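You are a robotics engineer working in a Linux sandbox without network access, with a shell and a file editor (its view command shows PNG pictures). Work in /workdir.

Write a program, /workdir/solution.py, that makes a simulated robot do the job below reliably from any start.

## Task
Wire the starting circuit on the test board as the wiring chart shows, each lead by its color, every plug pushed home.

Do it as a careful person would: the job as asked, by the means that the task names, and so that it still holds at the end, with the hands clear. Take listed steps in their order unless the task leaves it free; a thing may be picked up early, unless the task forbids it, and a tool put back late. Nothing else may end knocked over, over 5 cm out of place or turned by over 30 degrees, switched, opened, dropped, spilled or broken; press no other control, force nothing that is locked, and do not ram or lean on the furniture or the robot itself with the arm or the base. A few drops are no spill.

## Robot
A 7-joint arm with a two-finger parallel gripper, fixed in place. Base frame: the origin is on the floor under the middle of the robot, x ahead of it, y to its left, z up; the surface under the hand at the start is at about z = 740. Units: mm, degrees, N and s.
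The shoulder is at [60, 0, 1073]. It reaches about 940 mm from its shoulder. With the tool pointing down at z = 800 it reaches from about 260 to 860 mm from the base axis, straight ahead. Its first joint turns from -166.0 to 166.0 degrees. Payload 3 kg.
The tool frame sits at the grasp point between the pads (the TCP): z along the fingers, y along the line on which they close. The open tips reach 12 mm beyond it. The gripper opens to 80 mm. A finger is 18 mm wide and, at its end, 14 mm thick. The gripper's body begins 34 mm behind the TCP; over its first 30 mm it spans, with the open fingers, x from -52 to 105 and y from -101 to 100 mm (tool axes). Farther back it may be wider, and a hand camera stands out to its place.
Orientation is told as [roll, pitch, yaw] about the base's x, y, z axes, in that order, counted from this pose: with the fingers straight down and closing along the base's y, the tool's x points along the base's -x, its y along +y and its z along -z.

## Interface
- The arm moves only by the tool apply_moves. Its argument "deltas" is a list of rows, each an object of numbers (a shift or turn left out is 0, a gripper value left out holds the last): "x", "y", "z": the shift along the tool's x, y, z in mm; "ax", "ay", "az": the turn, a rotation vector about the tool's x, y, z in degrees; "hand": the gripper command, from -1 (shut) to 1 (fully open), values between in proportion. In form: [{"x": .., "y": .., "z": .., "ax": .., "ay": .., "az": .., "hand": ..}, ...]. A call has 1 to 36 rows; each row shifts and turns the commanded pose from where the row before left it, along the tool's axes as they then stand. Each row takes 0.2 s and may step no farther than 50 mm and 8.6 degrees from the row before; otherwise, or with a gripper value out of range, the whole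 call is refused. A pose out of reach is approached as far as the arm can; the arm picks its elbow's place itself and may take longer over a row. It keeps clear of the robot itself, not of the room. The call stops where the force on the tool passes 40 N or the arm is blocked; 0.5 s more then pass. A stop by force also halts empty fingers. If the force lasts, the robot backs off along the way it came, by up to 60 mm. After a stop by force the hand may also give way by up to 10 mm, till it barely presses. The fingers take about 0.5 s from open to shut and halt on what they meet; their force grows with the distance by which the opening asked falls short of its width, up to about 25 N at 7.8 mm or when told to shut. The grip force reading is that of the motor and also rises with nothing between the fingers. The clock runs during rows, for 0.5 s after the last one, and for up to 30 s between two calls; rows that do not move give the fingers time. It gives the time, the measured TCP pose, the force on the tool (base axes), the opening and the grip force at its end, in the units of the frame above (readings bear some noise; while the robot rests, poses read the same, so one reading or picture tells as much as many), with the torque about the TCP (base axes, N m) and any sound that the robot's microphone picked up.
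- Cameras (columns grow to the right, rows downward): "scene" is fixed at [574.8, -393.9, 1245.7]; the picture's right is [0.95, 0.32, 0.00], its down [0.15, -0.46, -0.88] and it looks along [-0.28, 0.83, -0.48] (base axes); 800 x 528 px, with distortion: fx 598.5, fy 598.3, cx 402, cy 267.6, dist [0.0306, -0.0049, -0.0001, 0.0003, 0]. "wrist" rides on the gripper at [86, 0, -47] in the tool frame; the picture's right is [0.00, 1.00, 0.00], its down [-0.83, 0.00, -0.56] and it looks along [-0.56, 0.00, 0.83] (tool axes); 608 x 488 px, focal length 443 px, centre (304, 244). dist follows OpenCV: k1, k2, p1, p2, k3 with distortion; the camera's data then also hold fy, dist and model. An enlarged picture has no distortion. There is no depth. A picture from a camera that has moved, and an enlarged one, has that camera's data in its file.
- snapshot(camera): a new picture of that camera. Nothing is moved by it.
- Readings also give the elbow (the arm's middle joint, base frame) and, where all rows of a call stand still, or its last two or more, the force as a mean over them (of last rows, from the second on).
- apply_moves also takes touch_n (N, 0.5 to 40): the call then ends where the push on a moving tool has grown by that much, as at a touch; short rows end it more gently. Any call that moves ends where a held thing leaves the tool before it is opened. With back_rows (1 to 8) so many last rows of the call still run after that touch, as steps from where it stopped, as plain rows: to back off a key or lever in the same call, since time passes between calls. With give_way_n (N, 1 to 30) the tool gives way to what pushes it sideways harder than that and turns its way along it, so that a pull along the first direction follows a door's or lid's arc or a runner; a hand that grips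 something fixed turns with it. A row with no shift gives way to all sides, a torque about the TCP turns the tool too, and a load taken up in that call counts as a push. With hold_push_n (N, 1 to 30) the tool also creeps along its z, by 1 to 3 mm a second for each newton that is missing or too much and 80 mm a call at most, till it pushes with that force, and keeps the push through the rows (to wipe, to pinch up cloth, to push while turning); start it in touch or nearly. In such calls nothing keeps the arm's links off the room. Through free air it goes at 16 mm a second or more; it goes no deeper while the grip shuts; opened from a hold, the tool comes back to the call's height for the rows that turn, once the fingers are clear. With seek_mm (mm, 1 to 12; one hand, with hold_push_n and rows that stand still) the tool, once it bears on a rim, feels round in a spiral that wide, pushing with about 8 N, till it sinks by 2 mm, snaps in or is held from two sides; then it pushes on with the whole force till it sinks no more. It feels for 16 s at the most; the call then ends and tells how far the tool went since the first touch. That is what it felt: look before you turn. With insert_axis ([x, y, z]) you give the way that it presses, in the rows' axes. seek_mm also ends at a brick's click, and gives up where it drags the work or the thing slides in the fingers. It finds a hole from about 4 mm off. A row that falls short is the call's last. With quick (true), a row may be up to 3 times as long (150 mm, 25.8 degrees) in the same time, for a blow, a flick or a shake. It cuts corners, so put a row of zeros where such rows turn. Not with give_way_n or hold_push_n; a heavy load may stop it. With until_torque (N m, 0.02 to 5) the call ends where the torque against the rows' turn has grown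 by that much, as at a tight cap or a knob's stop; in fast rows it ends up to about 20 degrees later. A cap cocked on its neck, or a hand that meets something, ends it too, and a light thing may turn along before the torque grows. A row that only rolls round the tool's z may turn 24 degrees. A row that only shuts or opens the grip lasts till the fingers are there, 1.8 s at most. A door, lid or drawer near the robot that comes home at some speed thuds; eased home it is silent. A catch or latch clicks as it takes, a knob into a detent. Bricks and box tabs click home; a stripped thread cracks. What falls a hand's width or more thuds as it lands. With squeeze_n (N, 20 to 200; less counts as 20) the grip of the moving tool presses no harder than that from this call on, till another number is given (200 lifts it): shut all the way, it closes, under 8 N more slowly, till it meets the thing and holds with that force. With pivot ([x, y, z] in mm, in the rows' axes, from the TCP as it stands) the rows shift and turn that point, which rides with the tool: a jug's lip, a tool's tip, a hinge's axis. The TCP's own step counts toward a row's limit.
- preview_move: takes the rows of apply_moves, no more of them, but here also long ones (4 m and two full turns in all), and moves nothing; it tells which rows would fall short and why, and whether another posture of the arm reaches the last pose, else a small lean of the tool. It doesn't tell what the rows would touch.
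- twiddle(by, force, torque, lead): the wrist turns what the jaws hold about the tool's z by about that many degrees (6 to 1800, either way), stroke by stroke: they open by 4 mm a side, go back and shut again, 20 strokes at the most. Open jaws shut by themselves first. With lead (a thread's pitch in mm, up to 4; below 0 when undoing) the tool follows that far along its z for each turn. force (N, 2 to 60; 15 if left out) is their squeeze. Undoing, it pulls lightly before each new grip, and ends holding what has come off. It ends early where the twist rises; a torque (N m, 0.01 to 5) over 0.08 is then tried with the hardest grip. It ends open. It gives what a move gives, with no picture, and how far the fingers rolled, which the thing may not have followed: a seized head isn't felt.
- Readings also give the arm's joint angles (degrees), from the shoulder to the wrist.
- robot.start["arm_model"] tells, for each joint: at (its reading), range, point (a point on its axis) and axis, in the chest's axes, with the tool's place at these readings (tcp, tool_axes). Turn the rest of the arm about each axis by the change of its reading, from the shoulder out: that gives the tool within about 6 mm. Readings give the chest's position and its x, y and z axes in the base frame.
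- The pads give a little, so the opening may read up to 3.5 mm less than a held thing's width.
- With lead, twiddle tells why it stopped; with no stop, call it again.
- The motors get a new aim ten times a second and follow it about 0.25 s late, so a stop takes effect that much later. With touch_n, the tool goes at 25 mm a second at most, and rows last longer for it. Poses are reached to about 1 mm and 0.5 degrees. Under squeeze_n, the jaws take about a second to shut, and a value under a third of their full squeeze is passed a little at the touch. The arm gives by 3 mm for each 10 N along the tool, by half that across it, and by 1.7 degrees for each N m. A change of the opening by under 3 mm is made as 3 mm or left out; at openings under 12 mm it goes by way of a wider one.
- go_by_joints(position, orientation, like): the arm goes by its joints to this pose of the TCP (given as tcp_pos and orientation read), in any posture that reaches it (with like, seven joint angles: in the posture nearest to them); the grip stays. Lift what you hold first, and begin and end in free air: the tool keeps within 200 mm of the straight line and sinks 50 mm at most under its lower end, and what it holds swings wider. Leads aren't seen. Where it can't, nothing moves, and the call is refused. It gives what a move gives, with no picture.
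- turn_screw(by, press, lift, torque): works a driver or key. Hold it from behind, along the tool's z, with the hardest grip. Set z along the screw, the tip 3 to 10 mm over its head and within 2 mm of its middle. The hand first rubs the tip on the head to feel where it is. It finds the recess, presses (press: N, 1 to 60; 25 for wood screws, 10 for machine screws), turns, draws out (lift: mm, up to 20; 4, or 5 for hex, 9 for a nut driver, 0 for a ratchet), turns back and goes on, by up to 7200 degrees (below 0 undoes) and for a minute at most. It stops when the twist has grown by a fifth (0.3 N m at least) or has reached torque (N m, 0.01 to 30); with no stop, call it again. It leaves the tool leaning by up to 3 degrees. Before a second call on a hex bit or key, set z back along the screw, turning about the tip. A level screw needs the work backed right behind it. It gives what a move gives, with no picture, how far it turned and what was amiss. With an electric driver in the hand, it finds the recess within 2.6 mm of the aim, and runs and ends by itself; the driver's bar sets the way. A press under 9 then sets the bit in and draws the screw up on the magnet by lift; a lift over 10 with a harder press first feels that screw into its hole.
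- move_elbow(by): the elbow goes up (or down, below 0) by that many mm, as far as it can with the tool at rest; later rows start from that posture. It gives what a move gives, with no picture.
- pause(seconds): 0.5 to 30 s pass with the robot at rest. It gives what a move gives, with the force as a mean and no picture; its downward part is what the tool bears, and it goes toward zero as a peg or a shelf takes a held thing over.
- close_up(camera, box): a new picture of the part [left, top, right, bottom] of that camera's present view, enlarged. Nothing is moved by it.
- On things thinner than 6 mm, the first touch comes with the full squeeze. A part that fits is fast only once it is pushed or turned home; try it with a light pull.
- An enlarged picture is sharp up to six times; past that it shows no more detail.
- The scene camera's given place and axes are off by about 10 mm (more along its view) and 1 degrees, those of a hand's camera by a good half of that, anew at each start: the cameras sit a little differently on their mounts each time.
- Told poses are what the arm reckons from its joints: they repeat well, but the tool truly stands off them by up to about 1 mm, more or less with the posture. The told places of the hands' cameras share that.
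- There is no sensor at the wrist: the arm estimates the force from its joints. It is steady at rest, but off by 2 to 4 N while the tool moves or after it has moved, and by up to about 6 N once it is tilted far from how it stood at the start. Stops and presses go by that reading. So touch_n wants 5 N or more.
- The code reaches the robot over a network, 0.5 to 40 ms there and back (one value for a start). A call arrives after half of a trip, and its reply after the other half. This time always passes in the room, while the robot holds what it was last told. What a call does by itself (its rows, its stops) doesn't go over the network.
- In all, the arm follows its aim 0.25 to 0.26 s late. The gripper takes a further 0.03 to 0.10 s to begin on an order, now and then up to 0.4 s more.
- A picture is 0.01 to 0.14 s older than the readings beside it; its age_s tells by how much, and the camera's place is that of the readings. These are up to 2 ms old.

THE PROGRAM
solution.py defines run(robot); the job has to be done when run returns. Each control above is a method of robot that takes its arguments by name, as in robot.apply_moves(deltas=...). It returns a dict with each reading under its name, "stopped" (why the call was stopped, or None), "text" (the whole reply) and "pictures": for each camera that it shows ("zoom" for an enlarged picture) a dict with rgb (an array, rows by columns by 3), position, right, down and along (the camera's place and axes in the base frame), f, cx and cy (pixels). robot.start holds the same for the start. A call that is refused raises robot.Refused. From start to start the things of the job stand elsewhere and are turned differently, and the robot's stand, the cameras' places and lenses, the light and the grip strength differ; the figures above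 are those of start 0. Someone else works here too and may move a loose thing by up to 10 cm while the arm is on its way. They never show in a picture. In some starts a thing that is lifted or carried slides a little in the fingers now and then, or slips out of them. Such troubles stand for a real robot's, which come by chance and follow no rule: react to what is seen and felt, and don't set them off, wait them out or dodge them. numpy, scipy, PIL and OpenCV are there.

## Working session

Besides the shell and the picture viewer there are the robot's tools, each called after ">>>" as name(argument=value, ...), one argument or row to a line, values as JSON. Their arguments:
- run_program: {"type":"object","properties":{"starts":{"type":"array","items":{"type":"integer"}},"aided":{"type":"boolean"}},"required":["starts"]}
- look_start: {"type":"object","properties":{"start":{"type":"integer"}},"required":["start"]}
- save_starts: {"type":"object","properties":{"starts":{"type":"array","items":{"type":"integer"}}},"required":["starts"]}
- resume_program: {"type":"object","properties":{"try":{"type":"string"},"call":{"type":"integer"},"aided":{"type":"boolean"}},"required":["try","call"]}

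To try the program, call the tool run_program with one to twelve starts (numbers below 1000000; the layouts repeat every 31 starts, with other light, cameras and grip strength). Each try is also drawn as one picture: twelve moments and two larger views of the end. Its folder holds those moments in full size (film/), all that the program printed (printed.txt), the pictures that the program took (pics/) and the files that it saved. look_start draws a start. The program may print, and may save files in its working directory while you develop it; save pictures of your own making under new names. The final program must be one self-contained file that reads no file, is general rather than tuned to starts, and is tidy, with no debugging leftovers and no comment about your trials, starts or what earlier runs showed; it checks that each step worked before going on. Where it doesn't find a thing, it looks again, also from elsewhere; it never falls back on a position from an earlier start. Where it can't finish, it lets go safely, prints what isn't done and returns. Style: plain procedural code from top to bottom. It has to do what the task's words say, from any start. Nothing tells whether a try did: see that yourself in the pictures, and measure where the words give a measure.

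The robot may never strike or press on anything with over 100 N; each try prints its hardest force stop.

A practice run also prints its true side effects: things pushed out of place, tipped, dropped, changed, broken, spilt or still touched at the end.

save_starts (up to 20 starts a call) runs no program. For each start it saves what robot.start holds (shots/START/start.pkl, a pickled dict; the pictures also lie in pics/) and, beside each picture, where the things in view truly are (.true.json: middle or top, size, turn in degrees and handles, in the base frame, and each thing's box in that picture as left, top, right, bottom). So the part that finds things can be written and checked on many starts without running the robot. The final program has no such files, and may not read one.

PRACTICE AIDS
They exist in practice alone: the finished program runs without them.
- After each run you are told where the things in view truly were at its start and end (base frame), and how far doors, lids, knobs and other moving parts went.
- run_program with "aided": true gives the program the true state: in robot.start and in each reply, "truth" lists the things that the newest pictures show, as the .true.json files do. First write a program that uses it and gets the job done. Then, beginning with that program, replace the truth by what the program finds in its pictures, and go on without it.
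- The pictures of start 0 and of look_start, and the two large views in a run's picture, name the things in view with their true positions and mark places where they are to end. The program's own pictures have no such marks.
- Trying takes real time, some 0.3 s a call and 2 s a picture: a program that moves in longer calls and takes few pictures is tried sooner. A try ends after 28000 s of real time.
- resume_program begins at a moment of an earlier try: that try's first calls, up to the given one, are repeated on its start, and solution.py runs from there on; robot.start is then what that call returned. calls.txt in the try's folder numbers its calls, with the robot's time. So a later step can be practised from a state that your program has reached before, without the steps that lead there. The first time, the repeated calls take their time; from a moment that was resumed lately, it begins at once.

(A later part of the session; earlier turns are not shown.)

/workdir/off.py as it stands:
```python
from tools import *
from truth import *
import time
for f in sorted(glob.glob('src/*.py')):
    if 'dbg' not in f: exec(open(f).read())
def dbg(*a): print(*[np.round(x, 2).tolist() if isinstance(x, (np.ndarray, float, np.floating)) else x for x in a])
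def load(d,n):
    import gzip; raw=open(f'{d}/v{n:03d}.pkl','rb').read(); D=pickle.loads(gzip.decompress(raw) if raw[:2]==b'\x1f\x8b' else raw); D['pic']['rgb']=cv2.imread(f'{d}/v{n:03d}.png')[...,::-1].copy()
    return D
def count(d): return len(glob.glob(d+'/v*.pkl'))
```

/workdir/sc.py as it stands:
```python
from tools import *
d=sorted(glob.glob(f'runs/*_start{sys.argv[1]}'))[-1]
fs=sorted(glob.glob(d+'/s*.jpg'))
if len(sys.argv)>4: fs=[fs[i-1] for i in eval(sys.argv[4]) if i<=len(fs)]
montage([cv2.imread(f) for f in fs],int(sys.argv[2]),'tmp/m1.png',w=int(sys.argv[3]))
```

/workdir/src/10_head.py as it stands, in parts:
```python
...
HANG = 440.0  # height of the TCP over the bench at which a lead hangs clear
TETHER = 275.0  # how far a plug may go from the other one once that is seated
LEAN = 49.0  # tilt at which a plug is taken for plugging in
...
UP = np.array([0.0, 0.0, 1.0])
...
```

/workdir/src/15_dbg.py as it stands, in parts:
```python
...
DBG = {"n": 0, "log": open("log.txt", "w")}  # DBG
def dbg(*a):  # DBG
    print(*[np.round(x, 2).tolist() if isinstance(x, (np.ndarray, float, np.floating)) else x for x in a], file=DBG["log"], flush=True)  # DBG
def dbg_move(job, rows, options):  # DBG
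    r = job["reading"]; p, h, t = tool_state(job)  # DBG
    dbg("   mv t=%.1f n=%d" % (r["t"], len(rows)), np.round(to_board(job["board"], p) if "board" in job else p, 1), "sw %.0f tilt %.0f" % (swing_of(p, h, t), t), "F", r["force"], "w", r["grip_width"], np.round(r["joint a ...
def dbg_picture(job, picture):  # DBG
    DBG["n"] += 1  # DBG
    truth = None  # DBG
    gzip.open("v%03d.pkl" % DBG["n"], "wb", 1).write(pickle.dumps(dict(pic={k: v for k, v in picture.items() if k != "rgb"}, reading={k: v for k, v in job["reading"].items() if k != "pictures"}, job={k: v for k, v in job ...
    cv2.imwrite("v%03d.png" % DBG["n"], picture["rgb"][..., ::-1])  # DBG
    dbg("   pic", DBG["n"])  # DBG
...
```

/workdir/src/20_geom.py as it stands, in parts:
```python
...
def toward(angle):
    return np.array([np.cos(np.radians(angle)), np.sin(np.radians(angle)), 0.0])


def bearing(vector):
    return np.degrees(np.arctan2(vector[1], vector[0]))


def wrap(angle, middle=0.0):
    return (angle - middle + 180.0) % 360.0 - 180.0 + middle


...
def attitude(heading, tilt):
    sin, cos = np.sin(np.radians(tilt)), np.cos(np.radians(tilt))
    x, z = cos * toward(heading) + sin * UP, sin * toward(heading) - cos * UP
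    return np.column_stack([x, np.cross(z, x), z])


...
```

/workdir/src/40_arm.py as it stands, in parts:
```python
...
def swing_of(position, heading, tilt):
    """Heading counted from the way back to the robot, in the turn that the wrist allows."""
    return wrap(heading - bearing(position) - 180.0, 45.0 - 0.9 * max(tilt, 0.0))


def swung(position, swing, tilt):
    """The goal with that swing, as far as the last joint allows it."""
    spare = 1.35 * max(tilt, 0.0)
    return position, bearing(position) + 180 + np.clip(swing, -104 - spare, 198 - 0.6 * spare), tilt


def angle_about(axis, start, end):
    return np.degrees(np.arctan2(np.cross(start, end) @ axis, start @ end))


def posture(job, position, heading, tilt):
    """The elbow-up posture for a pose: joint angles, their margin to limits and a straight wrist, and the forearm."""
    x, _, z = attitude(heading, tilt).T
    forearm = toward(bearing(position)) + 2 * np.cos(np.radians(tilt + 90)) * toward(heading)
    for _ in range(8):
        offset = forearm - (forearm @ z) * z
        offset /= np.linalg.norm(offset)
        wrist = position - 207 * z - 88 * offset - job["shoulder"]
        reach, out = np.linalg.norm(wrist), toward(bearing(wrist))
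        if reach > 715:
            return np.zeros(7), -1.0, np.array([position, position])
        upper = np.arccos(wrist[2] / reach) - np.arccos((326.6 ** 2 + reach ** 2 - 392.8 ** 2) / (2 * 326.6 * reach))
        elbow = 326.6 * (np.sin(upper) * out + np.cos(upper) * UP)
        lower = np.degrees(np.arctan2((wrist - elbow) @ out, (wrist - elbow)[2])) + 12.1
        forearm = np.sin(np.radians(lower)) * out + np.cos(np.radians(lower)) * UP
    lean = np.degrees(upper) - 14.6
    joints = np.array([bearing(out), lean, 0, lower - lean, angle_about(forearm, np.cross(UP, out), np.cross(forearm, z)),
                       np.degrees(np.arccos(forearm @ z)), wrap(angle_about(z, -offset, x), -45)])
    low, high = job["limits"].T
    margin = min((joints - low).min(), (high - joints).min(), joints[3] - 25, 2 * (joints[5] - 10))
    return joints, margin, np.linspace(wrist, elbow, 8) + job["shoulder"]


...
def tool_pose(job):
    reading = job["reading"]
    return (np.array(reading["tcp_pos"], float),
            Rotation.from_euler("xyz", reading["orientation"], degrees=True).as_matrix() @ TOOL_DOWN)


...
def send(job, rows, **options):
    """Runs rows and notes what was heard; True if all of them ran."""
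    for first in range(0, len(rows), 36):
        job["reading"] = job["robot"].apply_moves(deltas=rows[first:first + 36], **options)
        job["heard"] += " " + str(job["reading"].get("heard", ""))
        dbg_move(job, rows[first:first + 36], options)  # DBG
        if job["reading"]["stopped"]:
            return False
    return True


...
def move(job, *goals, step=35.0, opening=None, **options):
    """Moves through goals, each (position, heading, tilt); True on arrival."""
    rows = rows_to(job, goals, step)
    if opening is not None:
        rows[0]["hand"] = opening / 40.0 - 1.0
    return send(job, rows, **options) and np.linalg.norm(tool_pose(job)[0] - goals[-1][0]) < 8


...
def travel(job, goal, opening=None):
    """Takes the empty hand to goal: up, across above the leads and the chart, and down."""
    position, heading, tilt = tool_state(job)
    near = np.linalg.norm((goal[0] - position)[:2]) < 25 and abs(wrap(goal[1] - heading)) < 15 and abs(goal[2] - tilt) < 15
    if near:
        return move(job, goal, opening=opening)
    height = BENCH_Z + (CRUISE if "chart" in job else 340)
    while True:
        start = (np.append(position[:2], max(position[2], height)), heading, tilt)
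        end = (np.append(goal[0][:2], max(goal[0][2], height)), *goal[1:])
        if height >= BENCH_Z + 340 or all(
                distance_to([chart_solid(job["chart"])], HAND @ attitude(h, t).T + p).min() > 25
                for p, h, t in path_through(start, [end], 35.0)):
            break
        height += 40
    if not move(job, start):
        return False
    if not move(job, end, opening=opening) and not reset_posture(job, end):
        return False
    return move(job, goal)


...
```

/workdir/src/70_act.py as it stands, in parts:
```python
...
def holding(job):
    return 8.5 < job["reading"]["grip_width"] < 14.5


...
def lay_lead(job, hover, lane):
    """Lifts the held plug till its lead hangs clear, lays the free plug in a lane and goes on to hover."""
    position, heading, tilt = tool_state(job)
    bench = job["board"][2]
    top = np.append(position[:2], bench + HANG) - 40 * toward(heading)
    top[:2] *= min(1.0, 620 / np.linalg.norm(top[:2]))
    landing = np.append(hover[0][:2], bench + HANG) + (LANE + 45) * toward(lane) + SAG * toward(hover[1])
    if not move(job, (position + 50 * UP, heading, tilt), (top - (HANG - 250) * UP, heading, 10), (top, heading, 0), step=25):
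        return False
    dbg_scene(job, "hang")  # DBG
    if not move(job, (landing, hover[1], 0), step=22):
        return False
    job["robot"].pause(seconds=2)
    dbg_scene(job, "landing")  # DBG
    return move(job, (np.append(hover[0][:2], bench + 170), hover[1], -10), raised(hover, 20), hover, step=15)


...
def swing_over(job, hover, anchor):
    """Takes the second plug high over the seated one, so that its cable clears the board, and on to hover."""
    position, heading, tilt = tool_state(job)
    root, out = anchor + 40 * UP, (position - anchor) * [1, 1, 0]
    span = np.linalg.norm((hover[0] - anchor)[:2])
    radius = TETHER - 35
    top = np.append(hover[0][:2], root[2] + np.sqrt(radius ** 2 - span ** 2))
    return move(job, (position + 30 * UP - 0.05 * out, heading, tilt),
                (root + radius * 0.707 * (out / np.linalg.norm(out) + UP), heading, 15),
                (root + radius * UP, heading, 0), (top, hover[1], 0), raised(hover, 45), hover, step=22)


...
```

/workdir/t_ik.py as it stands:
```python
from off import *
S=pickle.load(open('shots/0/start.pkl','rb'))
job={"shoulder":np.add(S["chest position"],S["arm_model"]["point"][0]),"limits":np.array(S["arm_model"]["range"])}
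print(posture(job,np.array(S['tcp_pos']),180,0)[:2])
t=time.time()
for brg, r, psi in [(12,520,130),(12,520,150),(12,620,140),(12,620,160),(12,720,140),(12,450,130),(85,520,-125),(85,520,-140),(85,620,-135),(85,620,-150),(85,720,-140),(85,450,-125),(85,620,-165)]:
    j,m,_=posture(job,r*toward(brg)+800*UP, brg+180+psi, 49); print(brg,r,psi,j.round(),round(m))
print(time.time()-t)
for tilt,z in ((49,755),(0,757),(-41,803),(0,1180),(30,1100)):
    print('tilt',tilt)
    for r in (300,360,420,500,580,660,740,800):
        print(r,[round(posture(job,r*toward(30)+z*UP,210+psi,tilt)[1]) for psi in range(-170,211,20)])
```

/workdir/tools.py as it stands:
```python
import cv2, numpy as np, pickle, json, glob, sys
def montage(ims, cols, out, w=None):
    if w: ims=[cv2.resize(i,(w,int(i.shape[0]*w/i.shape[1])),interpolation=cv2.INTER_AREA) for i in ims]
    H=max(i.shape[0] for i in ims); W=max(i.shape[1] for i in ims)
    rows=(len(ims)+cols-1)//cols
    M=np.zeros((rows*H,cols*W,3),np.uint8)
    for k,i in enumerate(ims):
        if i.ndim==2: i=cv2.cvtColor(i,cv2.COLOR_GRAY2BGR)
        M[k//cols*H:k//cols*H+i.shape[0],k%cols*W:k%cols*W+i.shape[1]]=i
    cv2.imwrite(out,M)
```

```bash
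cd /workdir && python - <<'E'
p='src/40_arm.py'; s=open(p).read()
s=s.replace('''    forearm = toward(bearing(position)) + 2 * np.cos(np.radians(tilt + 90)) * toward(heading)
    for _ in range(8):
        offset = forearm - (forearm @ z) * z
''','''    forearm, leaning = toward(bearing(position)) - UP, abs(tilt) > 20
    for _ in range(6):
        offset = forearm if leaning else toward(bearing(position))
        offset = offset - (offset @ z) * z
''')
s=s.replace('''    joints = np.array([bearing(out), lean, 0, lower - lean, angle_about(forearm, np.cross(UP, out), np.cross(forearm, z)),
                       np.degrees(np.arccos(forearm @ z)), wrap(angle_about(z, -offset, x), -45)])
    low, high = job["limits"].T
    margin = min((joints - low).min(), (high - joints).min(), joints[3] - 25, 2 * (joints[5] - 10))
''','''    hinge = np.cross(offset, z)
    joints = np.array([bearing(out), lean, 0, lower - lean, angle_about(forearm, np.cross(UP, out), hinge),
                       angle_about(hinge, forearm, z), wrap(angle_about(z, -offset, x), -45)])
    low, high = job["limits"].T
    margin = min((joints - low).min(), (high - joints).min(), joints[3] - 25, 2 * (joints[5] - 10) if leaning else 90)
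''')
s=s.replace('''    if not move(job, start):
        return False
''','''    if not move(job, start):
        return False
    if abs(job["reading"]["joint angles"][2]) > 15:
        job["reading"] = job["robot"].move_elbow(by=300)
        dbg_move(job, [], {})  # DBG
''')
s=s.replace('''    for first in range(0, len(rows), 36):
        job["reading"] = job["robot"].apply_moves(deltas=rows[first:first + 36], **options)
''','''    if "truth" in job["robot"].start and holding(job) and len(rows) > 5:  # DBG
        return send(job, rows[:5], **options) and send(job, rows[5:], **options)  # DBG
    for first in range(0, len(rows), 36):
        job["reading"] = job["robot"].apply_moves(deltas=rows[first:first + 36], **options)
''')
open(p,'w').write(s)
p='src/15_dbg.py'; s=open(p).read()
s=s.replace('def dbg_picture','''    if "truth" in job["robot"].start and holding(job):  # DBG
        T = [x for x in job["robot"].snapshot(camera="wrist")["truth"] if "plug" in x["name"]]  # DBG
        T = min(T, key=lambda x: np.linalg.norm(x["centre"] - p), default=None)  # DBG
        if T: dbg("      truth", np.round(attitude(0, LEAN) @ tool_pose(job)[1].T @ (T["centre"] - p), 1), "pitch", round(T.get("tilt", 0) - (t + 41)))  # DBG
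def dbg_picture''')
open(p,'w').write(s)
p='src/70_act.py'; s=open(p).read()
s=s.replace('''    if not move(job, (position + 50 * UP, heading, tilt), (top - (HANG - 250) * UP, heading, 10), (top, heading, 0), step=25):''',
'''    swing = swing_of(position, heading, tilt)
    if not move(job, (position + 50 * UP, heading, tilt), swung(top - (HANG - 250) * UP, swing, 10), swung(top, swing, 0), step=25):''')
s=s.replace('''                (root + radius * 0.707 * (out / np.linalg.norm(out) + UP), heading, 15),
                (root + radius * UP, heading, 0), (top''','''                swung(root + radius * 0.707 * (out / np.linalg.norm(out) + UP), swing, 15),
                swung(root + radius * UP, swing, 0), (top''')
s=s.replace('''    radius = TETHER - 35
''','''    radius, swing = TETHER - 35, swing_of(position, heading, tilt)
''')
open(p,'w').write(s)
E
python t_ik.py | sed -n '1,3p;25,34p'; python t_order.py 2>&1 | tail -12; cat t_order.py
```

```text
(array([ 49.41849615, -12.14762172,   0.        , 128.37904172,
         2.65760248,  63.64379244,  43.42344994]), np.float64(45.62095827595516))
12 520 130 [  23.   20.    0.  143. -104.   43.  -22.] 31
800 [-13, 23, 42, 38, 27, -1, -1, -1, -1, -1, -1, -1, -1, 23, 36, 41, 30, -4, -13, 23]
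tilt 0
300 [-3, -3, -11, -3, -3, -3, -3, -3, -3, -3, -3, -3, -3, -3, -3, -3, -3, -3, -3, -3]
360 [6, -1, -11, 6, 6, 6, 6, 6, 6, 6, 6, 6, 6, 6, 6, 6, 6, 6, 6, -1]
420 [16, -1, -11, 9, 16, 16, 16, 16, 16, 16, 16, 16, 16, 16, 16, 16, 16, 16, 16, -1]
500 [19, -1, -11, 9, 29, 30, 30, 30, 30, 30, 30, 30, 30, 30, 30, 30, 30, 30, 19, -1]
580 [19, -1, -11, 9, 29, 45, 45, 45, 45, 45, 45, 45, 45, 45, 45, 45, 45, 39, 19, -1]
660 [19, -1, -11, 9, 29, 49, 59, 59, 59, 59, 59, 59, 59, 59, 59, 59, 59, 39, 19, -1]
740 [19, -1, -11, 9, 29, 49, 49, 49, 49, 49, 49, 49, 49, 49, 49, 49, 49, 39, 19, -1]
800 [19, -1, -11, 9, 29, 38, 38, 38, 38, 38, 38, 38, 38, 38, 38, 38, 38, 38, 19, -1]
Traceback (most recent call last):
  File "/workdir/t_order.py", line 14, in <module>
    f,c,m=room_at(job,fixed,p,hd,-41,22); C[i,j]=c; M[i,j]=min(m,posture(arm,p+UP*80,hd,-41)[1])
          ~~~~~~~^^^^^^^^^^^^^^^^^^^^^^^
  File "<string>", line 102, in room_at
  File "<string>", line 27, in posture
KeyError: 'shoulder'
from off import *
import itertools
s=pickle.load(open('shots/0/start.pkl','rb'))
arm={k:np.array(v) for k,v in s['arm_model'].items()}; arm['chest']=s['chest position']
names=list(SOCKETS); H=np.arange(-180,180,10)   # heading in the board frame; 0 = right, -90 = toward robot
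for base in ((0,-500),(115,-440),(-130,-490),(-90,-620),(60,-560)):
    board=np.array([-base[1],base[0],740,-90.]); chart=np.append(from_board(board,[30,250,0]),-90)
    job=dict(arm=arm,board=board,chart=chart,seated={})
    fixed=fixed_solids(job)
    C=np.zeros((10,len(H))); M=C.copy(); D=np.zeros((10,len(H),10))
    for i,n in enumerate(names):
        for j,h in enumerate(H):
            hd=h+board[3]; p=from_board(board,SOCKETS[n])+UP*21+9.5*toward(hd)
            f,c,m=room_at(job,fixed,p,hd,-41,22); C[i,j]=c; M[i,j]=min(m,posture(arm,p+UP*80,hd,-41)[1])
            pts=np.vstack([HAND,finger_points(22)])@attitude(hd,-41).T+p
            for k,o in enumerate(names):
                job['seated']={o:0}; D[i,j,k]=distance_to(fixed_solids(job)[-3:-1],pts).min()
            job['seated']={}
    if base==(0,-500):
        print('        ',' '.join('%4d'%h for h in H if -70<=h<=150))
        for i,n in enumerate(names): print('%-8s'%n[-8:],' '.join('%4d'%c if m>6 else '   .' for c,m,h in zip(C[i],M[i],H) if -70<=h<=150))
    else: print(base,[(n[-5:],H[M[i]>6].min().item(),H[M[i]>6].max().item()) for i,n in enumerate(names) if (M[i]>6).any() and i in (0,5,6,9)])
    pickle.dump((C,M,D),open(f'tmp/order_{base[0]}.pkl','wb'))
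T=[pickle.load(open(f,'rb')) for f in glob.glob('tmp/order_*.pkl')]
res=[]
for order in itertools.permutations(CHART):
    seq=[names.index(x) for c in order for x in CHART[c]]
    w=[min((np.minimum(C[i],D[i][:,seq[:k]].min(1) if k else 99)*(M[i]>6)).max() for C,M,D in T) for k,i in enumerate(seq)]
    res.append((sorted(w),''.join(c[0] for c in order),np.round(w).astype(int).tolist()))
res.sort(reverse=True)
for r in res[:12]+res[-2:]: print(r[1:])
```

```bash
cd /workdir && python - <<'E'
p='src/40_arm.py'; s=open(p).read()
s=s.replace('''    forearm, leaning = toward(bearing(position)) - UP, abs(tilt) > 20
''','''    out, leaning = toward(bearing(position - job["shoulder"])), abs(tilt) > 20
    forearm = out - UP
''').replace('offset = forearm if leaning else toward(bearing(position))','offset = forearm if leaning else out')
open(p,'w').write(s)
E
python t_ik.py | sed -n '1,3p'; cat src/*.py > solution.py
```

```text
(array([ 48.32701435, -12.21602875,   0.        , 128.44992349,
         0.        ,  63.76610526,  48.32701435]), np.float64(45.550076507964235))
12 520 130 [  23.   20.    0.  143. -104.   43.  -22.] 31
```

>>> run_program(
  starts=[0,2],
  aided=true,
)

```text
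start 0: the program ran to its end; ended at 793 s after 929 calls; force stops 1, the hardest at 40 N; side effects: none; picture: runs/019_start0/film.png
truly, at the start (base frame, mm): red jumper lead middle [216.0, 677.0, 743.0]; red bullet plug middle [90.0, 661.0, 746.0], turned -73.0 degrees; red bullet plug middle [103.0, 619.0, 746.0], turned -73.0 degrees; white jumper lead middle [599.0, 184.0, 743.0]; white bullet plug middle [499.0, 105.0, 746.0], turned -42.0 degrees; white bullet plug middle [532.0, 76.0, 746.0], turned -42.0 degrees; yellow jumper lead middle [178.0, 534.0, 743.0]; yellow bullet plug middle [61.0, 489.0, 746.0], turned -63.0 degrees; yellow bullet plug middle [81.0, 450.0, 746.0], turned -63.0 degrees; green jumper lead middle [90.0, 575.0, 743.0]; green bullet plug middle [-38.0, 577.0, 746.0], turned -81.0 degrees; green bullet plug middle [-31.0, 534.0, 746.0], turned -81.0 degrees; black jumper lead middle [534.0, 309.0, 743.0]; black bullet plug middle [447.0, 214.0, 746.0], turned -28.0 degrees; black bullet plug middle [486.0, 193.0, 746.0], turned -28.0 degrees; wiring chart middle [547.0, 558.0, 873.0], turned -43.0 degrees
truly, at the end (base frame, mm): red jumper lead middle [222.0, 436.0, 908.0]; red bullet plug middle [283.0, 503.0, 813.0], turned -100.0 degrees; red bullet plug middle [207.0, 452.0, 791.0], turned 155.0 degrees; white jumper lead middle [327.0, 402.0, 808.0]; white bullet plug middle [366.0, 294.0, 791.0], turned -20.0 degrees; white bullet plug middle [237.0, 422.0, 791.0], turned 0.0 degrees; yellow jumper lead middle [298.0, 290.0, 803.0]; yellow bullet plug middle [395.0, 264.0, 791.0], turned -15.0 degrees; yellow bullet plug middle [286.0, 373.0, 791.0], turned -140.0 degrees; green jumper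 lead middle [340.0, 284.0, 798.0]; green bullet plug middle [393.0, 392.0, 798.0], turned 118.0 degrees; green bullet plug middle [316.0, 343.0, 791.0], turned 145.0 degrees; black jumper lead middle [313.0, 384.0, 841.0]; black bullet plug middle [433.0, 354.0, 797.0], turned -16.0 degrees; black bullet plug middle [312.0, 474.0, 813.0], turned 85.0 degrees; wiring chart middle [547.0, 558.0, 873.0], turned -43.0 degrees
Empty: ['SOLENOID COIL']

start 2: the program ran to its end; ended at 836 s after 988 calls; force stops 0; side effects: none; picture: runs/019_start2/film.png
truly, at the start (base frame, mm): red jumper lead middle [197.0, 455.0, 751.0]; red bullet plug middle [84.0, 403.0, 746.0], turned -57.0 degrees; red bullet plug middle [108.0, 366.0, 746.0], turned -57.0 degrees; white jumper lead middle [644.0, 136.0, 743.0]; white bullet plug middle [545.0, 55.0, 746.0], turned -41.0 degrees; white bullet plug middle [579.0, 26.0, 746.0], turned -41.0 degrees; yellow jumper lead middle [230.0, 599.0, 743.0]; yellow bullet plug middle [151.0, 498.0, 746.0], turned -28.0 degrees; yellow bullet plug middle [190.0, 477.0, 746.0], turned -28.0 degrees; green jumper lead middle [61.0, 634.0, 743.0]; green bullet plug middle [-31.0, 545.0, 746.0], turned -36.0 degrees; green bullet plug middle [4.0, 519.0, 746.0], turned -36.0 degrees; black jumper lead middle [653.0, 272.0, 743.0]; black bullet plug middle [553.0, 193.0, 746.0], turned -42.0 degrees; black bullet plug middle [586.0, 163.0, 746.0], turned -42.0 degrees
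truly, at the end (base frame, mm): red jumper lead middle [286.0, 368.0, 834.0]; red bullet plug middle [243.0, 416.0, 791.0], turned 155.0 degrees; red bullet plug middle [318.0, 468.0, 813.0], turned -106.0 degrees; white jumper lead middle [362.0, 358.0, 801.0]; white bullet plug middle [401.0, 258.0, 791.0], turned -26.0 degrees; white bullet plug middle [272.0, 387.0, 791.0], turned 86.0 degrees; yellow jumper lead middle [334.0, 266.0, 804.0]; yellow bullet plug middle [430.0, 228.0, 791.0], turned 105.0 degrees; yellow bullet plug middle [322.0, 337.0, 791.0], turned -140.0 degrees; green jumper lead middle [404.0, 327.0, 791.0]; green bullet plug middle [480.0, 448.0, 747.0], turned 76.0 degrees; green bullet plug middle [351.0, 308.0, 791.0], turned 145.0 degrees; black jumper lead middle [352.0, 346.0, 839.0]; black bullet plug middle [468.0, 318.0, 797.0], turned -21.0 degrees; black bullet plug middle [348.0, 438.0, 813.0], turned 85.0 degrees; wiring chart middle [552.0, 548.0, 873.0], turned -53.0 degrees
Empty: ['SOLENOID COIL']
```

```bash
cd /workdir; cat > tr.sh <<'E'
#!/bin/bash
# tr.sh START : log with the truth trace folded into one line per carry
d=$(ls -d runs/*_start$1 | tail -1)
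python - $d <<'P'
import sys,re
line=''; last=None
for l in open(sys.argv[1]+'/log.txt'):
    l=l.rstrip()
    if l.startswith('      truth'):
        m=re.match(r' *truth \[(.*), (.*), (.*)\] pitch (.*)',l); a,b,c,p=map(float,m.groups())
        key=(round(a/2),round(c/2),round(p/3))
        if last is None or abs(a-last[0])>1.6 or abs(c-last[1])>1.6 or abs(p-last[2])>2: line+=f' [{pos} {a:.0f},{c:.0f} p{p:.0f}]'; last=(a,c,p)
        continue
    if l.startswith('   mv'):
        m=re.match(r' *mv t=(\S+) n=\d+ \[(.*?), (.*?), (.*?)\] sw (\S+) tilt (\S+)',l); pos=f't{float(m[1]):.0f} z{float(m[4]):.0f} tl{m[6]}'
        if re.search(r'\] *(snap)? *$',l): continue
    if re.match(r'   (pic|plug|scene)|rings',l): continue
    if line: print('     ',line); line=''
    if l.startswith('plan'): last=None
    print(l[:150])
P
E
chmod +x tr.sh; ./tr.sh 0; echo; ./tr.sh 2
```

```text
board 0.81 [330.0, 400.0, 740.0, -42.0]
chart 0.9100000262260437 [548.61, 559.61, 739.81, -42.94]
   mv t=92.0 n=24 [-74.4, -135.0, 12.5] sw -17 tilt -0 F [0.6, -1.1, -0.1] w 19.9 [59, 21, 4, 156, -30, 3, 48]  stopped in row 11: the force on the to
bench True 740.2 [333.84, 389.67, 739.81, -44.94]
refit [333.9, 389.7, 740.18, -44.89] [-4.24, -1.2, -2.14, 0.24, -0.34, 0.36]
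== wire white ['BRAKE IN', 'KEY S'] [0, 0]
plan BRAKE IN -65.0 25.0
   in the way 0
       [t112 z15 tl49 14,-9 p0] [t124 z391 tl-2 14,-8 p3]
hold 0.77 [20.76, 0.52, -9.5]
probe BRAKE IN -0.5 0 6.5 [0.7, 2.1, 7.0]
pushed BRAKE IN 0.06    snap [-2.4, 0.6, 16.3]
== wire white ['KEY S'] [0]
plan KEY S -45.0 15.57
   in the way 0
       [t162 z16 tl49 12,-10 p0] [t172 z255 tl-0 13,-9 p5]
hold 0.67 [18.4, 0.4, -9.5]
probe KEY S -0.5 0 7.2 [-0.4, 3.3, 6.7]
       [t184 z61 tl-42 11,-10 p2]
pushed KEY S -0.48     snap [-1.8, 0.0, 21.4]
== wire green ['BLADE OUT', 'SOLENOID COIL'] [0, 0]
plan BLADE OUT 100.0 -20.0
   in the way 0
       [t209 z15 tl49 14,-9 p0] [t212 z227 tl15 15,-8 p3]
hold 0.77 [20.95, -0.5, -9.5]
probe BLADE OUT -0.5 0 7.8 [-2.1, -0.4, 3.3]
       [t248 z64 tl-41 15,-9 p0]
pushed BLADE OUT 0.07   snap  [-3.2, -3.5, 19.9]
== wire green ['SOLENOID COIL'] [0]
plan SOLENOID COIL 40.0 15.68
   in the way 0
       [t276 z15 tl49 13,-9 p0]
hold 0.76 [18.33, 0.08, -9.5]
probe SOLENOID COIL -0.5 0 2.5 [-2.7, -1.7, 17.2]
probe SOLENOID COIL -3 0 2.8 [-2.4, -1.6, 17.6]
       [t301 z81 tl-42 12,-10 p4]
probe SOLENOID COIL 2 0 3.0 [-1.7, -2.2, 17.8]
probe SOLENOID COIL -5.5 0 2.1 [-2.4, -3.1, 16.6]
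probe SOLENOID COIL 4.5 0 1.9 [-3.5, -1.8, 16.6]
       [t314 z82 tl-42 12,-11 p7]
probe SOLENOID COIL -1.7 2 2.4 [-0.4, -1.1, 17.0]
probe SOLENOID COIL -1.7 -2 4.2 [-1.6, -0.2, 14.8]
probe SOLENOID COIL 0.8 2 3.6 [-2.2, -1.6, 14.2]
probe SOLENOID COIL 0.8 -2 6.3 [3.8, 3.1, 6.4]
       [t331 z69 tl-41 9,-12 p3]
pushed SOLENOID COIL 0.99       [0.0, -1.1, 31.7]
probe SOLENOID COIL -8 0 6.0 [-1.2, -1.5, 10.7]
       [t340 z77 tl-41 7,-14 p11] [t341 z73 tl-41 4,-14 p18] [t342 z72 tl-41 3,-14 p22] [t343 z69 tl-41 1,-14 p28]
pushed SOLENOID COIL 0.89       [10.8, -0.8, 23.6]
== wire green ['SOLENOID COIL'] []
== wire yellow ['BLADE IN', 'BRAKE OUT'] [0, 0]
plan BRAKE OUT -60.0 30.0
   in the way 0
       [t431 z15 tl49 15,-9 p0] [t447 z440 tl-0 15,-8 p5]
hold 0.76 [20.82, 0.58, -9.5]
probe BRAKE OUT -0.5 0 1.8 [-1.7, 0.9, 23.3]
probe BRAKE OUT -3 0 6.1 [0.2, 0.9, 8.2]
       [t473 z68 tl-42 13,-8 p5] [t475 z62 tl-42 11,-7 p2]
pushed BRAKE OUT -2.49      snap [-2.4, -1.6, 25.3]
== wire yellow ['BLADE IN'] [0]
plan BLADE IN 85.0 15.35
   in the way 0
       [t496 z15 tl50 12,-9 p-1] [t506 z270 tl-0 12,-9 p2]
hold 0.75 [18.9, -0.3, -9.5]
probe BLADE IN -0.5 0 6.6 [-2.0, -1.2, 5.8]
pushed BLADE IN 0.23   snap  [-2.3, -3.2, 17.5]
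== wire red ['KEY B', 'BATTERY +'] [0, 0]
plan KEY B 110.0 -160.0
   in the way 0
       [t545 z16 tl49 14,-10 p0]
hold 0.77 [21.1, -0.5, -9.5]
       [t579 z81 tl-41 14,-10 p4]
probe KEY B -0.5 0 6.8 [-3.0, -1.8, 6.3]
pushed KEY B 0.12    snap [-2.5, -0.6, 17.3]
== wire red ['BATTERY +'] [0]
plan BATTERY + 35.0 15.68
   in the way 0
       [t611 z16 tl49 15,-10 p0]
hold 0.77 [21.1, 0.25, -9.5]
probe BATTERY + -0.5 0 6.8 [-0.1, -1.4, 7.2]
pushed BATTERY + 0.32    snap [-2.0, -5.1, 15.9]
== wire black ['SOLENOID GND', 'BATTERY -'] [0, 0]
shift None
shift (0, [270.0, -15.0, 7.0], -105)
   in the way 0
       [t665 z17 tl-0 13,-1 p51] [t668 z24 tl0 13,-1 p54]
== wire black ['SOLENOID GND', 'BATTERY -'] [0, 0]
plan BATTERY - 40.0 -165.0
   in the way 0
       [t690 z16 tl49 14,-10 p0] [t694 z345 tl5 14,-9 p3] [t699 z439 tl-0 14,-8 p7]
hold 0.75 [20.47, -0.01, -9.5]
probe BATTERY - -0.5 0 2.0 [-0.2, -4.0, 17.2]
probe BATTERY - -3 0 6.5 [-2.7, 0.9, 8.6]
       [t728 z86 tl-41 13,-10 p2]
pushed BATTERY - 0.05    snap [1.7, 1.1, 14.3]
== wire black ['SOLENOID GND'] [0]
plan SOLENOID GND 30.0 15.7
   in the way 0
       [t751 z16 tl49 14,-10 p0]
hold 0.77 [19.61, 0.31, -9.5]
probe SOLENOID GND -0.5 0 6.6 [-2.3, -1.4, 8.1]
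pushed SOLENOID GND 0.32   snap  [-2.5, -2.1, 16.9]

board 0.77 [380.0, 360.0, 740.0, -45.0]
chart 0.8899999856948853 [551.35, 548.02, 740.31, -52.95]
== wire white ['BRAKE IN', 'KEY S'] [0, 0]
plan BRAKE IN -70.0 -15.0
   in the way 0
       [t104 z16 tl49 13,-9 p1]
hold 0.76 [20.78, 0.78, -9.5]
probe BRAKE IN -0.5 0 7.5 [-2.1, -2.5, 5.7]
pushed BRAKE IN -0.49    snap [-3.5, -6.3, 12.2]
== wire white ['KEY S'] [0]
plan KEY S -50.0 15.68
   in the way 0
       [t158 z16 tl49 11,-9 p2]
hold 0.68 [17.82, 0.66, -9.5]
probe KEY S -0.5 0 6.7 [-0.6, 1.3, 3.3]
pushed KEY S 0.07    snap [-3.4, -1.0, 10.4]
== wire green ['BLADE OUT', 'SOLENOID COIL'] [0, 0]
plan BLADE OUT 100.0 -25.0
   in the way 0
       [t201 z15 tl49 13,-8 p2]
hold 0.77 [20.13, 0.18, -9.5]
probe BLADE OUT -0.5 0 2.5 [-3.4, -6.0, 19.2]
probe BLADE OUT -3 0 6.6 [-0.3, 0.6, 5.4]
pushed BLADE OUT 0.25    snap [-1.7, 0.0, 16.0]
== wire green ['SOLENOID COIL'] [0]
shift (0, [270.0, -120.0, 7.0], -30)
   in the way 0
       [t277 z17 tl-0 12,-2 p46]
== wire green ['SOLENOID COIL'] [0]
shift (0, [255.0, -150.0, 7.0], -30)
   in the way 0
       [t302 z52 tl-0 13,-2 p44]
== wire green ['SOLENOID COIL'] [0]
shift (0, [225.0, -150.0, 7.0], -15)
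   in the way 0
== wire green ['SOLENOID COIL'] [0]
shift (0, [225.0, -180.0, 7.0], -30)
   in the way 0
       [t353 z39 tl0 13,-2 p47]
== wire green ['SOLENOID COIL'] [0]
plan SOLENOID COIL 30.0 15.56
   in the way 0
       [t376 z16 tl49 9,-6 p10]
hold 0.62 [14.73, 0.31, -9.5]
probe SOLENOID COIL -0.5 0 1.2 [-1.0, -4.0, 19.6]
probe SOLENOID COIL -3 0 1.3 [-7.0, -4.4, 19.1]
probe SOLENOID COIL 2 0 1.9 [-4.4, -3.7, 17.3]
probe SOLENOID COIL -5.5 0 1.1 [-5.3, -4.1, 20.1]
probe SOLENOID COIL 4.5 0 2.1 [-5.3, -3.9, 17.5]
probe SOLENOID COIL -1.7 2 1.4 [-3.7, -3.7, 17.8]
probe SOLENOID COIL -1.7 -2 2.0 [-5.0, -5.4, 19.6]
probe SOLENOID COIL 0.8 2 1.5 [-4.4, -3.3, 18.4]
probe SOLENOID COIL 0.8 -2 2.8 [-3.0, -3.2, 16.2]
probe SOLENOID COIL -8 0 5.2 [-2.3, 0.4, 8.1]
== wire green ['SOLENOID COIL'] [0]
shift None
== wire yellow ['BLADE IN', 'BRAKE OUT'] [146, 13]
plan BRAKE OUT 60.0 -20.0
   in the way 16
       [t479 z15 tl49 13,-10 p1] [t493 z440 tl0 13,-9 p4]
hold 0.72 [19.17, 0.5, -9.5]
probe BRAKE OUT -0.5 0 2.6 [-4.4, -4.2, 20.6]
probe BRAKE OUT -3 0 7.1 [2.1, 0.1, 4.4]
pushed BRAKE OUT 0.52    snap [1.9, -0.8, 16.1]
== wire yellow ['BLADE IN'] [0]
plan BLADE IN 85.0 15.35
   in the way 0
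       [t548 z16 tl49 12,-9 p2] [t552 z276 tl10 12,-8 p8]
hold 0.73 [18.07, 0.5, -9.5]
probe BLADE IN -0.5 0 2.6 [-2.6, -4.3, 20.1]
probe BLADE IN -3 0 2.2 [-3.2, -4.8, 21.9]
probe BLADE IN 2 0 2.5 [-3.2, -5.2, 19.5]
probe BLADE IN -5.5 0 5.4 [-0.9, 1.3, 10.3]
       [t580 z65 tl-41 11,-9 p3]
pushed BLADE IN -0.28     snap [3.6, 5.9, 21.0]
== wire red ['KEY B', 'BATTERY +'] [0, 0]
plan KEY B 110.0 -160.0
   in the way 0
       [t607 z16 tl49 15,-10 p1] [t624 z442 tl0 14,-8 p5]
hold 0.73 [20.58, 0.09, -9.5]
       [t641 z81 tl-41 15,-7 p8]
probe KEY B -0.5 0 2.0 [-2.4, -6.7, 20.2]
probe KEY B -3 0 6.4 [-0.5, -4.8, 5.0]
       [t647 z69 tl-42 15,-8 p4]
pushed KEY B 0.31    snap [0.7, -1.4, 14.5]
== wire red ['BATTERY +'] [0]
plan BATTERY + 120.0 15.73
   in the way 0
       [t674 z15 tl49 14,-10 p0]
hold 0.76 [20.5, -0.24, -9.5]
probe BATTERY + -0.5 0 6.7 [-1.2, -3.8, 7.6]
pushed BATTERY + 0.39    snap [-2.6, -5.4, 14.7]
== wire black ['SOLENOID GND', 'BATTERY -'] [0, 0]
plan BATTERY - 40.0 -165.0
   in the way 0
       [t733 z16 tl49 12,-10 p1]
hold 0.77 [19.35, 0.52, -9.5]
probe BATTERY - -0.5 0 6.5 [-4.3, -1.0, 5.9]
pushed BATTERY - -0.26    snap [-2.6, 1.2, 12.8]
== wire black ['SOLENOID GND'] [0]
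plan SOLENOID GND 25.0 15.56
   in the way 0
       [t794 z16 tl49 13,-10 p0]
hold 0.77 [20.4, 0.75, -9.5]
probe SOLENOID GND -0.5 0 6.6 [-1.8, -0.1, 3.5]
pushed SOLENOID GND 0.09    snap [-2.4, -1.0, 13.9]
```

```bash
cd /workdir && awk '/plan SOLENOID COIL/,/wire yellow/' runs/019_start0/log.txt | cut -c1-150 | sed -n '18,90p'; grep -n 'scene' runs/019_start0/log.txt | head -14; python sc.py 0 2 700 "[10,11,12,13]"
```

```text
      truth [12.8, -0.0, -9.6] pitch 0
   mv t=280.4 n=5 [144.6, -90.7, 269.2] sw 121 tilt 11 F [0.7, -0.9, -0.3] w 11.5 [80, -33, -40, 154, -39, 56, -85]  
      truth [12.5, 0.5, -9.8] pitch 1
   mv t=281.9 n=5 [55.8, -58.0, 308.3] sw 121 tilt 3 F [0.4, 0.0, -2.0] w 11.5 [93, -30, -41, 145, -25, 60, -95]  
      truth [12.2, 0.2, -9.7] pitch 0
   mv t=283.5 n=5 [45.3, 13.3, 309.5] sw 128 tilt -0 F [1.0, 0.2, -0.7] w 11.5 [103, -15, -51, 132, -14, 58, -112]  
      truth [12.3, -0.1, -9.8] pitch 0
   mv t=285.2 n=5 [60.4, 51.1, 233.9] sw 132 tilt -18 F [0.8, 1.0, 0.0] w 11.5 [99, 16, -58, 120, 28, 68, -150]  
      truth [12.4, 0.4, -9.4] pitch 0
   mv t=286.7 n=5 [61.0, 50.6, 132.0] sw 133 tilt -41 F [-0.1, 1.0, 1.8] w 11.5 [76, 38, -43, 107, 47, 88, -165]  
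      truth [12.2, 0.7, -9.8] pitch 1
   mv t=287.6 n=2 [60.1, 50.9, 101.7] sw 133 tilt -41 F [0.0, 1.2, 0.0] w 11.5 [75, 42, -42, 106, 49, 87, -167]  
      truth [11.9, -0.0, -9.4] pitch 1
   pic 24
hold 0.76 [18.33, 0.08, -9.5]
   scene 11 hover SOLENOID COIL
   mv t=289.7 n=2 [61.7, 50.0, 85.0] sw 132 tilt -41 F [-0.2, 1.4, 1.4] w 11.5 [74, 43, -41, 106, 50, 85, -168]  
      truth [12.2, 0.6, -10.0] pitch 1
   mv t=290.5 n=1 [60.8, 50.4, 83.8] sw 132 tilt -41 F [0.5, 1.2, 1.1] w 11.5 [74, 43, -41, 106, 50, 85, -168]  
      truth [12.0, 0.7, -9.6] pitch 1
   mv t=291.2 n=1 [61.3, 51.4, 83.8] sw 132 tilt -41 F [-0.1, 1.4, 1.1] w 11.5 [74, 43, -41, 106, 50, 85, -168]  
      truth [12.0, 0.3, -9.6] pitch 1
   mv t=292.8 n=5 [61.2, 51.5, 81.3] sw 132 tilt -41 F [-2.7, -1.7, 17.2] w 11.5 [74, 44, -40, 106, 50, 85, -168]  
      truth [12.5, 0.2, -9.6] pitch 0
probe SOLENOID COIL -0.5 0 2.5 [-2.7, -1.7, 17.2]
   mv t=293.7 n=2 [60.9, 51.1, 84.2] sw 132 tilt -41 F [0.3, 1.8, -0.8] w 11.5 [74, 43, -40, 107, 50, 84, -168]  
      truth [12.3, 0.3, -9.2] pitch 0
   mv t=294.4 n=1 [59.1, 49.7, 84.1] sw 132 tilt -41 F [0.0, 1.0, -0.2] w 11.5 [74, 43, -40, 107, 50, 85, -167]  
      truth [12.3, -0.0, -9.8] pitch 0
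   mv t=295.2 n=1 [58.8, 48.8, 84.0] sw 132 tilt -41 F [1.4, 0.1, 0.7] w 11.5 [75, 43, -41, 107, 51, 85, -168]  
      truth [12.2, 0.4, -10.0] pitch 0
   mv t=295.9 n=1 [58.6, 48.9, 85.1] sw 132 tilt -41 F [1.4, 0.6, -0.1] w 11.5 [75, 43, -41, 107, 51, 85, -168]  
      truth [12.3, 0.2, -9.9] pitch 0
   mv t=297.5 n=5 [59.1, 49.3, 82.3] sw 132 tilt -41 F [-2.4, -1.6, 17.6] w 11.5 [74, 44, -41, 106, 51, 86, -168]  
      truth [12.6, 0.2, -9.6] pitch 1
probe SOLENOID COIL -3 0 2.8 [-2.4, -1.6, 17.6]
   mv t=298.4 n=2 [59.1, 49.0, 85.4] sw 132 tilt -41 F [0.3, 1.6, -0.1] w 11.5 [75, 43, -41, 107, 50, 85, -168]  
      truth [12.6, 0.4, -10.4] pitch 1
   mv t=299.1 n=1 [62.8, 52.3, 83.9] sw 132 tilt -41 F [-0.2, 1.3, -0.2] w 11.5 [74, 43, -41, 106, 50, 85, -168]  
      truth [12.1, -0.4, -10.3] pitch 1
   mv t=300.7 n=5 [62.3, 52.3, 80.9] sw 132 tilt -42 F [-1.7, -2.2, 17.8] w 11.5 [73, 44, -40, 106, 50, 86, -168]  
      truth [12.2, 0.3, -10.0] pitch 4
probe SOLENOID COIL 2 0 3.0 [-1.7, -2.2, 17.8]
   mv t=301.6 n=2 [62.3, 52.3, 83.8] sw 132 tilt -41 F [0.5, 0.7, 0.3] w 11.5 [74, 43, -40, 106, 50, 85, -168]  
      truth [12.0, 0.3, -10.1] pitch 2
   mv t=302.4 n=1 [57.4, 47.4, 84.0] sw 132 tilt -41 F [2.1, 0.7, 0.1] w 11.5 [75, 43, -41, 107, 51, 85, -168]  
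      truth [12.3, 0.3, -10.0] pitch 3
   mv t=303.9 n=5 [58.1, 47.8, 81.9] sw 132 tilt -42 F [-2.4, -3.1, 16.6] w 11.5 [74, 44, -41, 106, 51, 86, -168]  
      truth [12.3, 0.5, -10.7] pitch 5
probe SOLENOID COIL -5.5 0 2.1 [-2.4, -3.1, 16.6]
   mv t=304.8 n=2 [57.5, 46.8, 84.0] sw 132 tilt -41 F [1.2, 0.6, -0.6] w 11.5 [75, 43, -41, 107, 50, 85, -168]  
      truth [12.3, -0.2, -10.6] pitch 4
   mv t=305.8 n=2 [64.0, 54.5, 84.7] sw 133 tilt -41 F [-0.4, 1.6, 0.3] w 11.5 [74, 44, -41, 106, 50, 85, -168]  
      truth [11.9, -0.1, -10.8] pitch 3
   mv t=306.5 n=1 [65.3, 53.8, 84.8] sw 133 tilt -41 F [-0.1, 2.1, -0.1] w 11.5 [74, 43, -41, 106, 50, 85, -168]  
      truth [12.0, 0.4, -10.2] pitch 3
   mv t=307.3 n=1 [65.2, 53.9, 83.6] sw 133 tilt -41 F [-0.8, 1.2, -0.4] w 11.5 [74, 44, -40, 105, 50, 86, -167]  
      truth [11.8, 0.3, -10.1] pitch 3
   mv t=308.8 n=5 [65.2, 54.8, 81.7] sw 133 tilt -42 F [-3.5, -1.8, 16.6] w 11.5 [73, 44, -40, 104, 50, 86, -167]  
      truth [12.0, -0.3, -10.7] pitch 6
probe SOLENOID COIL 4.5 0 1.9 [-3.5, -1.8, 16.6]
   mv t=309.8 n=2 [64.7, 53.8, 83.8] sw 133 tilt -41 F [0.5, 1.0, -0.7] w 11.5 [74, 44, -42, 105, 50, 86, -168]  
      truth [12.0, 0.0, -10.7] pitch 4
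   mv t=310.5 n=1 [59.0, 51.9, 84.5] sw 132 tilt -41 F [1.5, 0.2, 0.0] w 11.5 [75, 43, -41, 106, 51, 85, -168]  
      truth [11.7, 0.3, -10.4] pitch 4
   mv t=311.2 n=1 [58.7, 50.8, 84.5] sw 132 tilt -41 F [2.4, 0.9, -0.6] w 11.5 [75, 43, -41, 106, 51, 85, -168]  
      truth [11.7, -0.2, -10.3] pitch 4
   mv t=312.0 n=1 [58.4, 52.6, 84.1] sw 132 tilt -41 F [1.3, 0.6, 0.2] w 11.5 [75, 44, -41, 106, 51, 86, -168]  
      truth [11.4, -0.8, -11.3] pitch 4
   mv t=313.5 n=5 [58.9, 53.0, 81.7] sw 132 tilt -42 F [-0.4, -1.1, 17.0] w 11.5 [74, 44, -40, 105, 51, 86, -168]  
      truth [12.1, 0.4, -10.9] pitch 7
probe SOLENOID COIL -1.7 2 2.4 [-0.4, -1.1, 17.0]
   mv t=314.4 n=2 [58.4, 51.8, 83.8] sw 132 tilt -41 F [1.2, 1.6, -0.9] w 11.5 [74, 43, -41, 106, 50, 85, -167]  
109:   scene 1 hang
112:   scene 2 landing
129:   scene 3 hover BRAKE IN
147:   scene 4 left BRAKE IN
188:   scene 5 hover KEY S
210:   scene 6 left KEY S
246:   scene 7 hang
263:   scene 8 landing
280:   scene 9 hover BLADE OUT
300:   scene 10 left BLADE OUT
343:   scene 11 hover SOLENOID COIL
471:   scene 12 left SOLENOID COIL
571:   scene 13 hang
586:   scene 14 landing
```

View /workdir/tmp/m1.png

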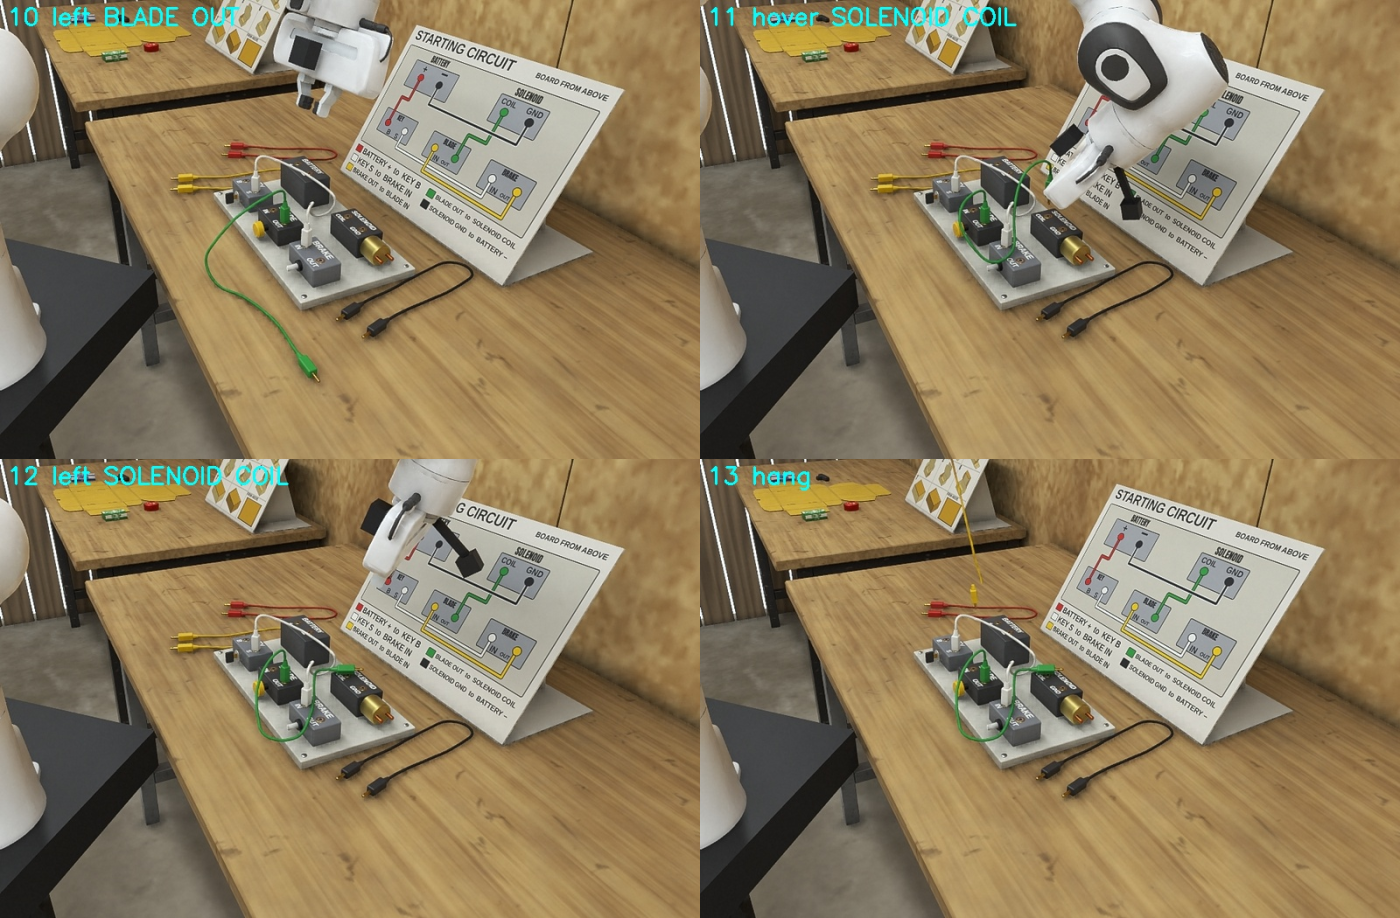

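```bash
cd /workdir && awk '/plan BLADE OUT/,/wire yellow/' runs/019_start2/log.txt | grep -E -e 'plug green' -e '^==' -e '^shift' -e '^plan' -e 'scene' -e 'pic' | cut -c1-150; python sc.py 2 2 700 "[8,9,10,11]"; cat t_fit.py
```

```text
plan BLADE OUT 100.0 -25.0
   pic 20
   plug green 0.99 [-418.08, -140.04, 7.0] -81.3
   plug green 0.99 [-375.12, -132.7, 7.0] -81.73
   scene 7 hang
   scene 8 landing
   pic 21
   scene 9 hover BLADE OUT
   scene 10 left BLADE OUT
   pic 22
   plug green 0.99 [242.16, -105.65, 7.0] -27.67
== wire green ['SOLENOID COIL'] [0]
shift (0, [270.0, -120.0, 7.0], -30)
   pic 23
   plug green 0.97 [243.17, -105.23, 7.0] -26.73
   pic 24
   plug green 0.99 [245.82, -109.24, 7.0] -28.3
== wire green ['SOLENOID COIL'] [0]
shift (0, [255.0, -150.0, 7.0], -30)
   pic 25
   plug green 0.97 [246.66, -108.65, 7.0] -27.36
   pic 26
   plug green 0.98 [227.9, -135.26, 7.0] -28.61
== wire green ['SOLENOID COIL'] [0]
shift (0, [225.0, -150.0, 7.0], -15)
   pic 27
   plug green 0.96 [227.79, -133.84, 7.0] -27.67
   pic 28
   plug green 0.99 [222.88, -146.07, 7.0] -31.73
== wire green ['SOLENOID COIL'] [0]
shift (0, [225.0, -180.0, 7.0], -30)
   pic 29
   plug green 0.97 [223.04, -146.37, 7.0] -32.67
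   pic 30
   plug green 0.99 [206.81, -159.51, 7.0] -40.61
== wire green ['SOLENOID COIL'] [0]
plan SOLENOID COIL 30.0 15.56
   pic 31
   plug green 0.99 [207.47, -160.04, 7.0] -40.61
   pic 32
   scene 11 hover SOLENOID COIL
   scene 12 left SOLENOID COIL
   pic 33
   pic 34
   pic 35
   plug green 0.93 [6.21, 141.39, 7.0] 38.27
== wire green ['SOLENOID COIL'] [0]
shift None
   pic 36
== wire yellow ['BLADE IN', 'BRAKE OUT'] [146, 13]
from off import *
d=sys.argv[1]; col=sys.argv[2]
last=None
for n in range(12,count(d)+1):
    D=load(d,n); job=D['job']
    if len(job['loose'][col])==1 and (last is None or np.linalg.norm(last-job['loose'][col][0])>1):
        p=last=job['loose'][col][0]; sol=fixed_solids(job)+loose_solids(job,p); g=leaning_grasp(job,p)
        print(n,to_board(job['board'],p[:3]).round(),round(wrap(p[3]-job['board'][3])),'sw',round(swing_of(*g[:2])),np.round(room_at(job,sol,*g,27),1),np.round(room_at(job,sol,*look_pose(g),27),1),posture(job['arm'],*g)[0].round())
```

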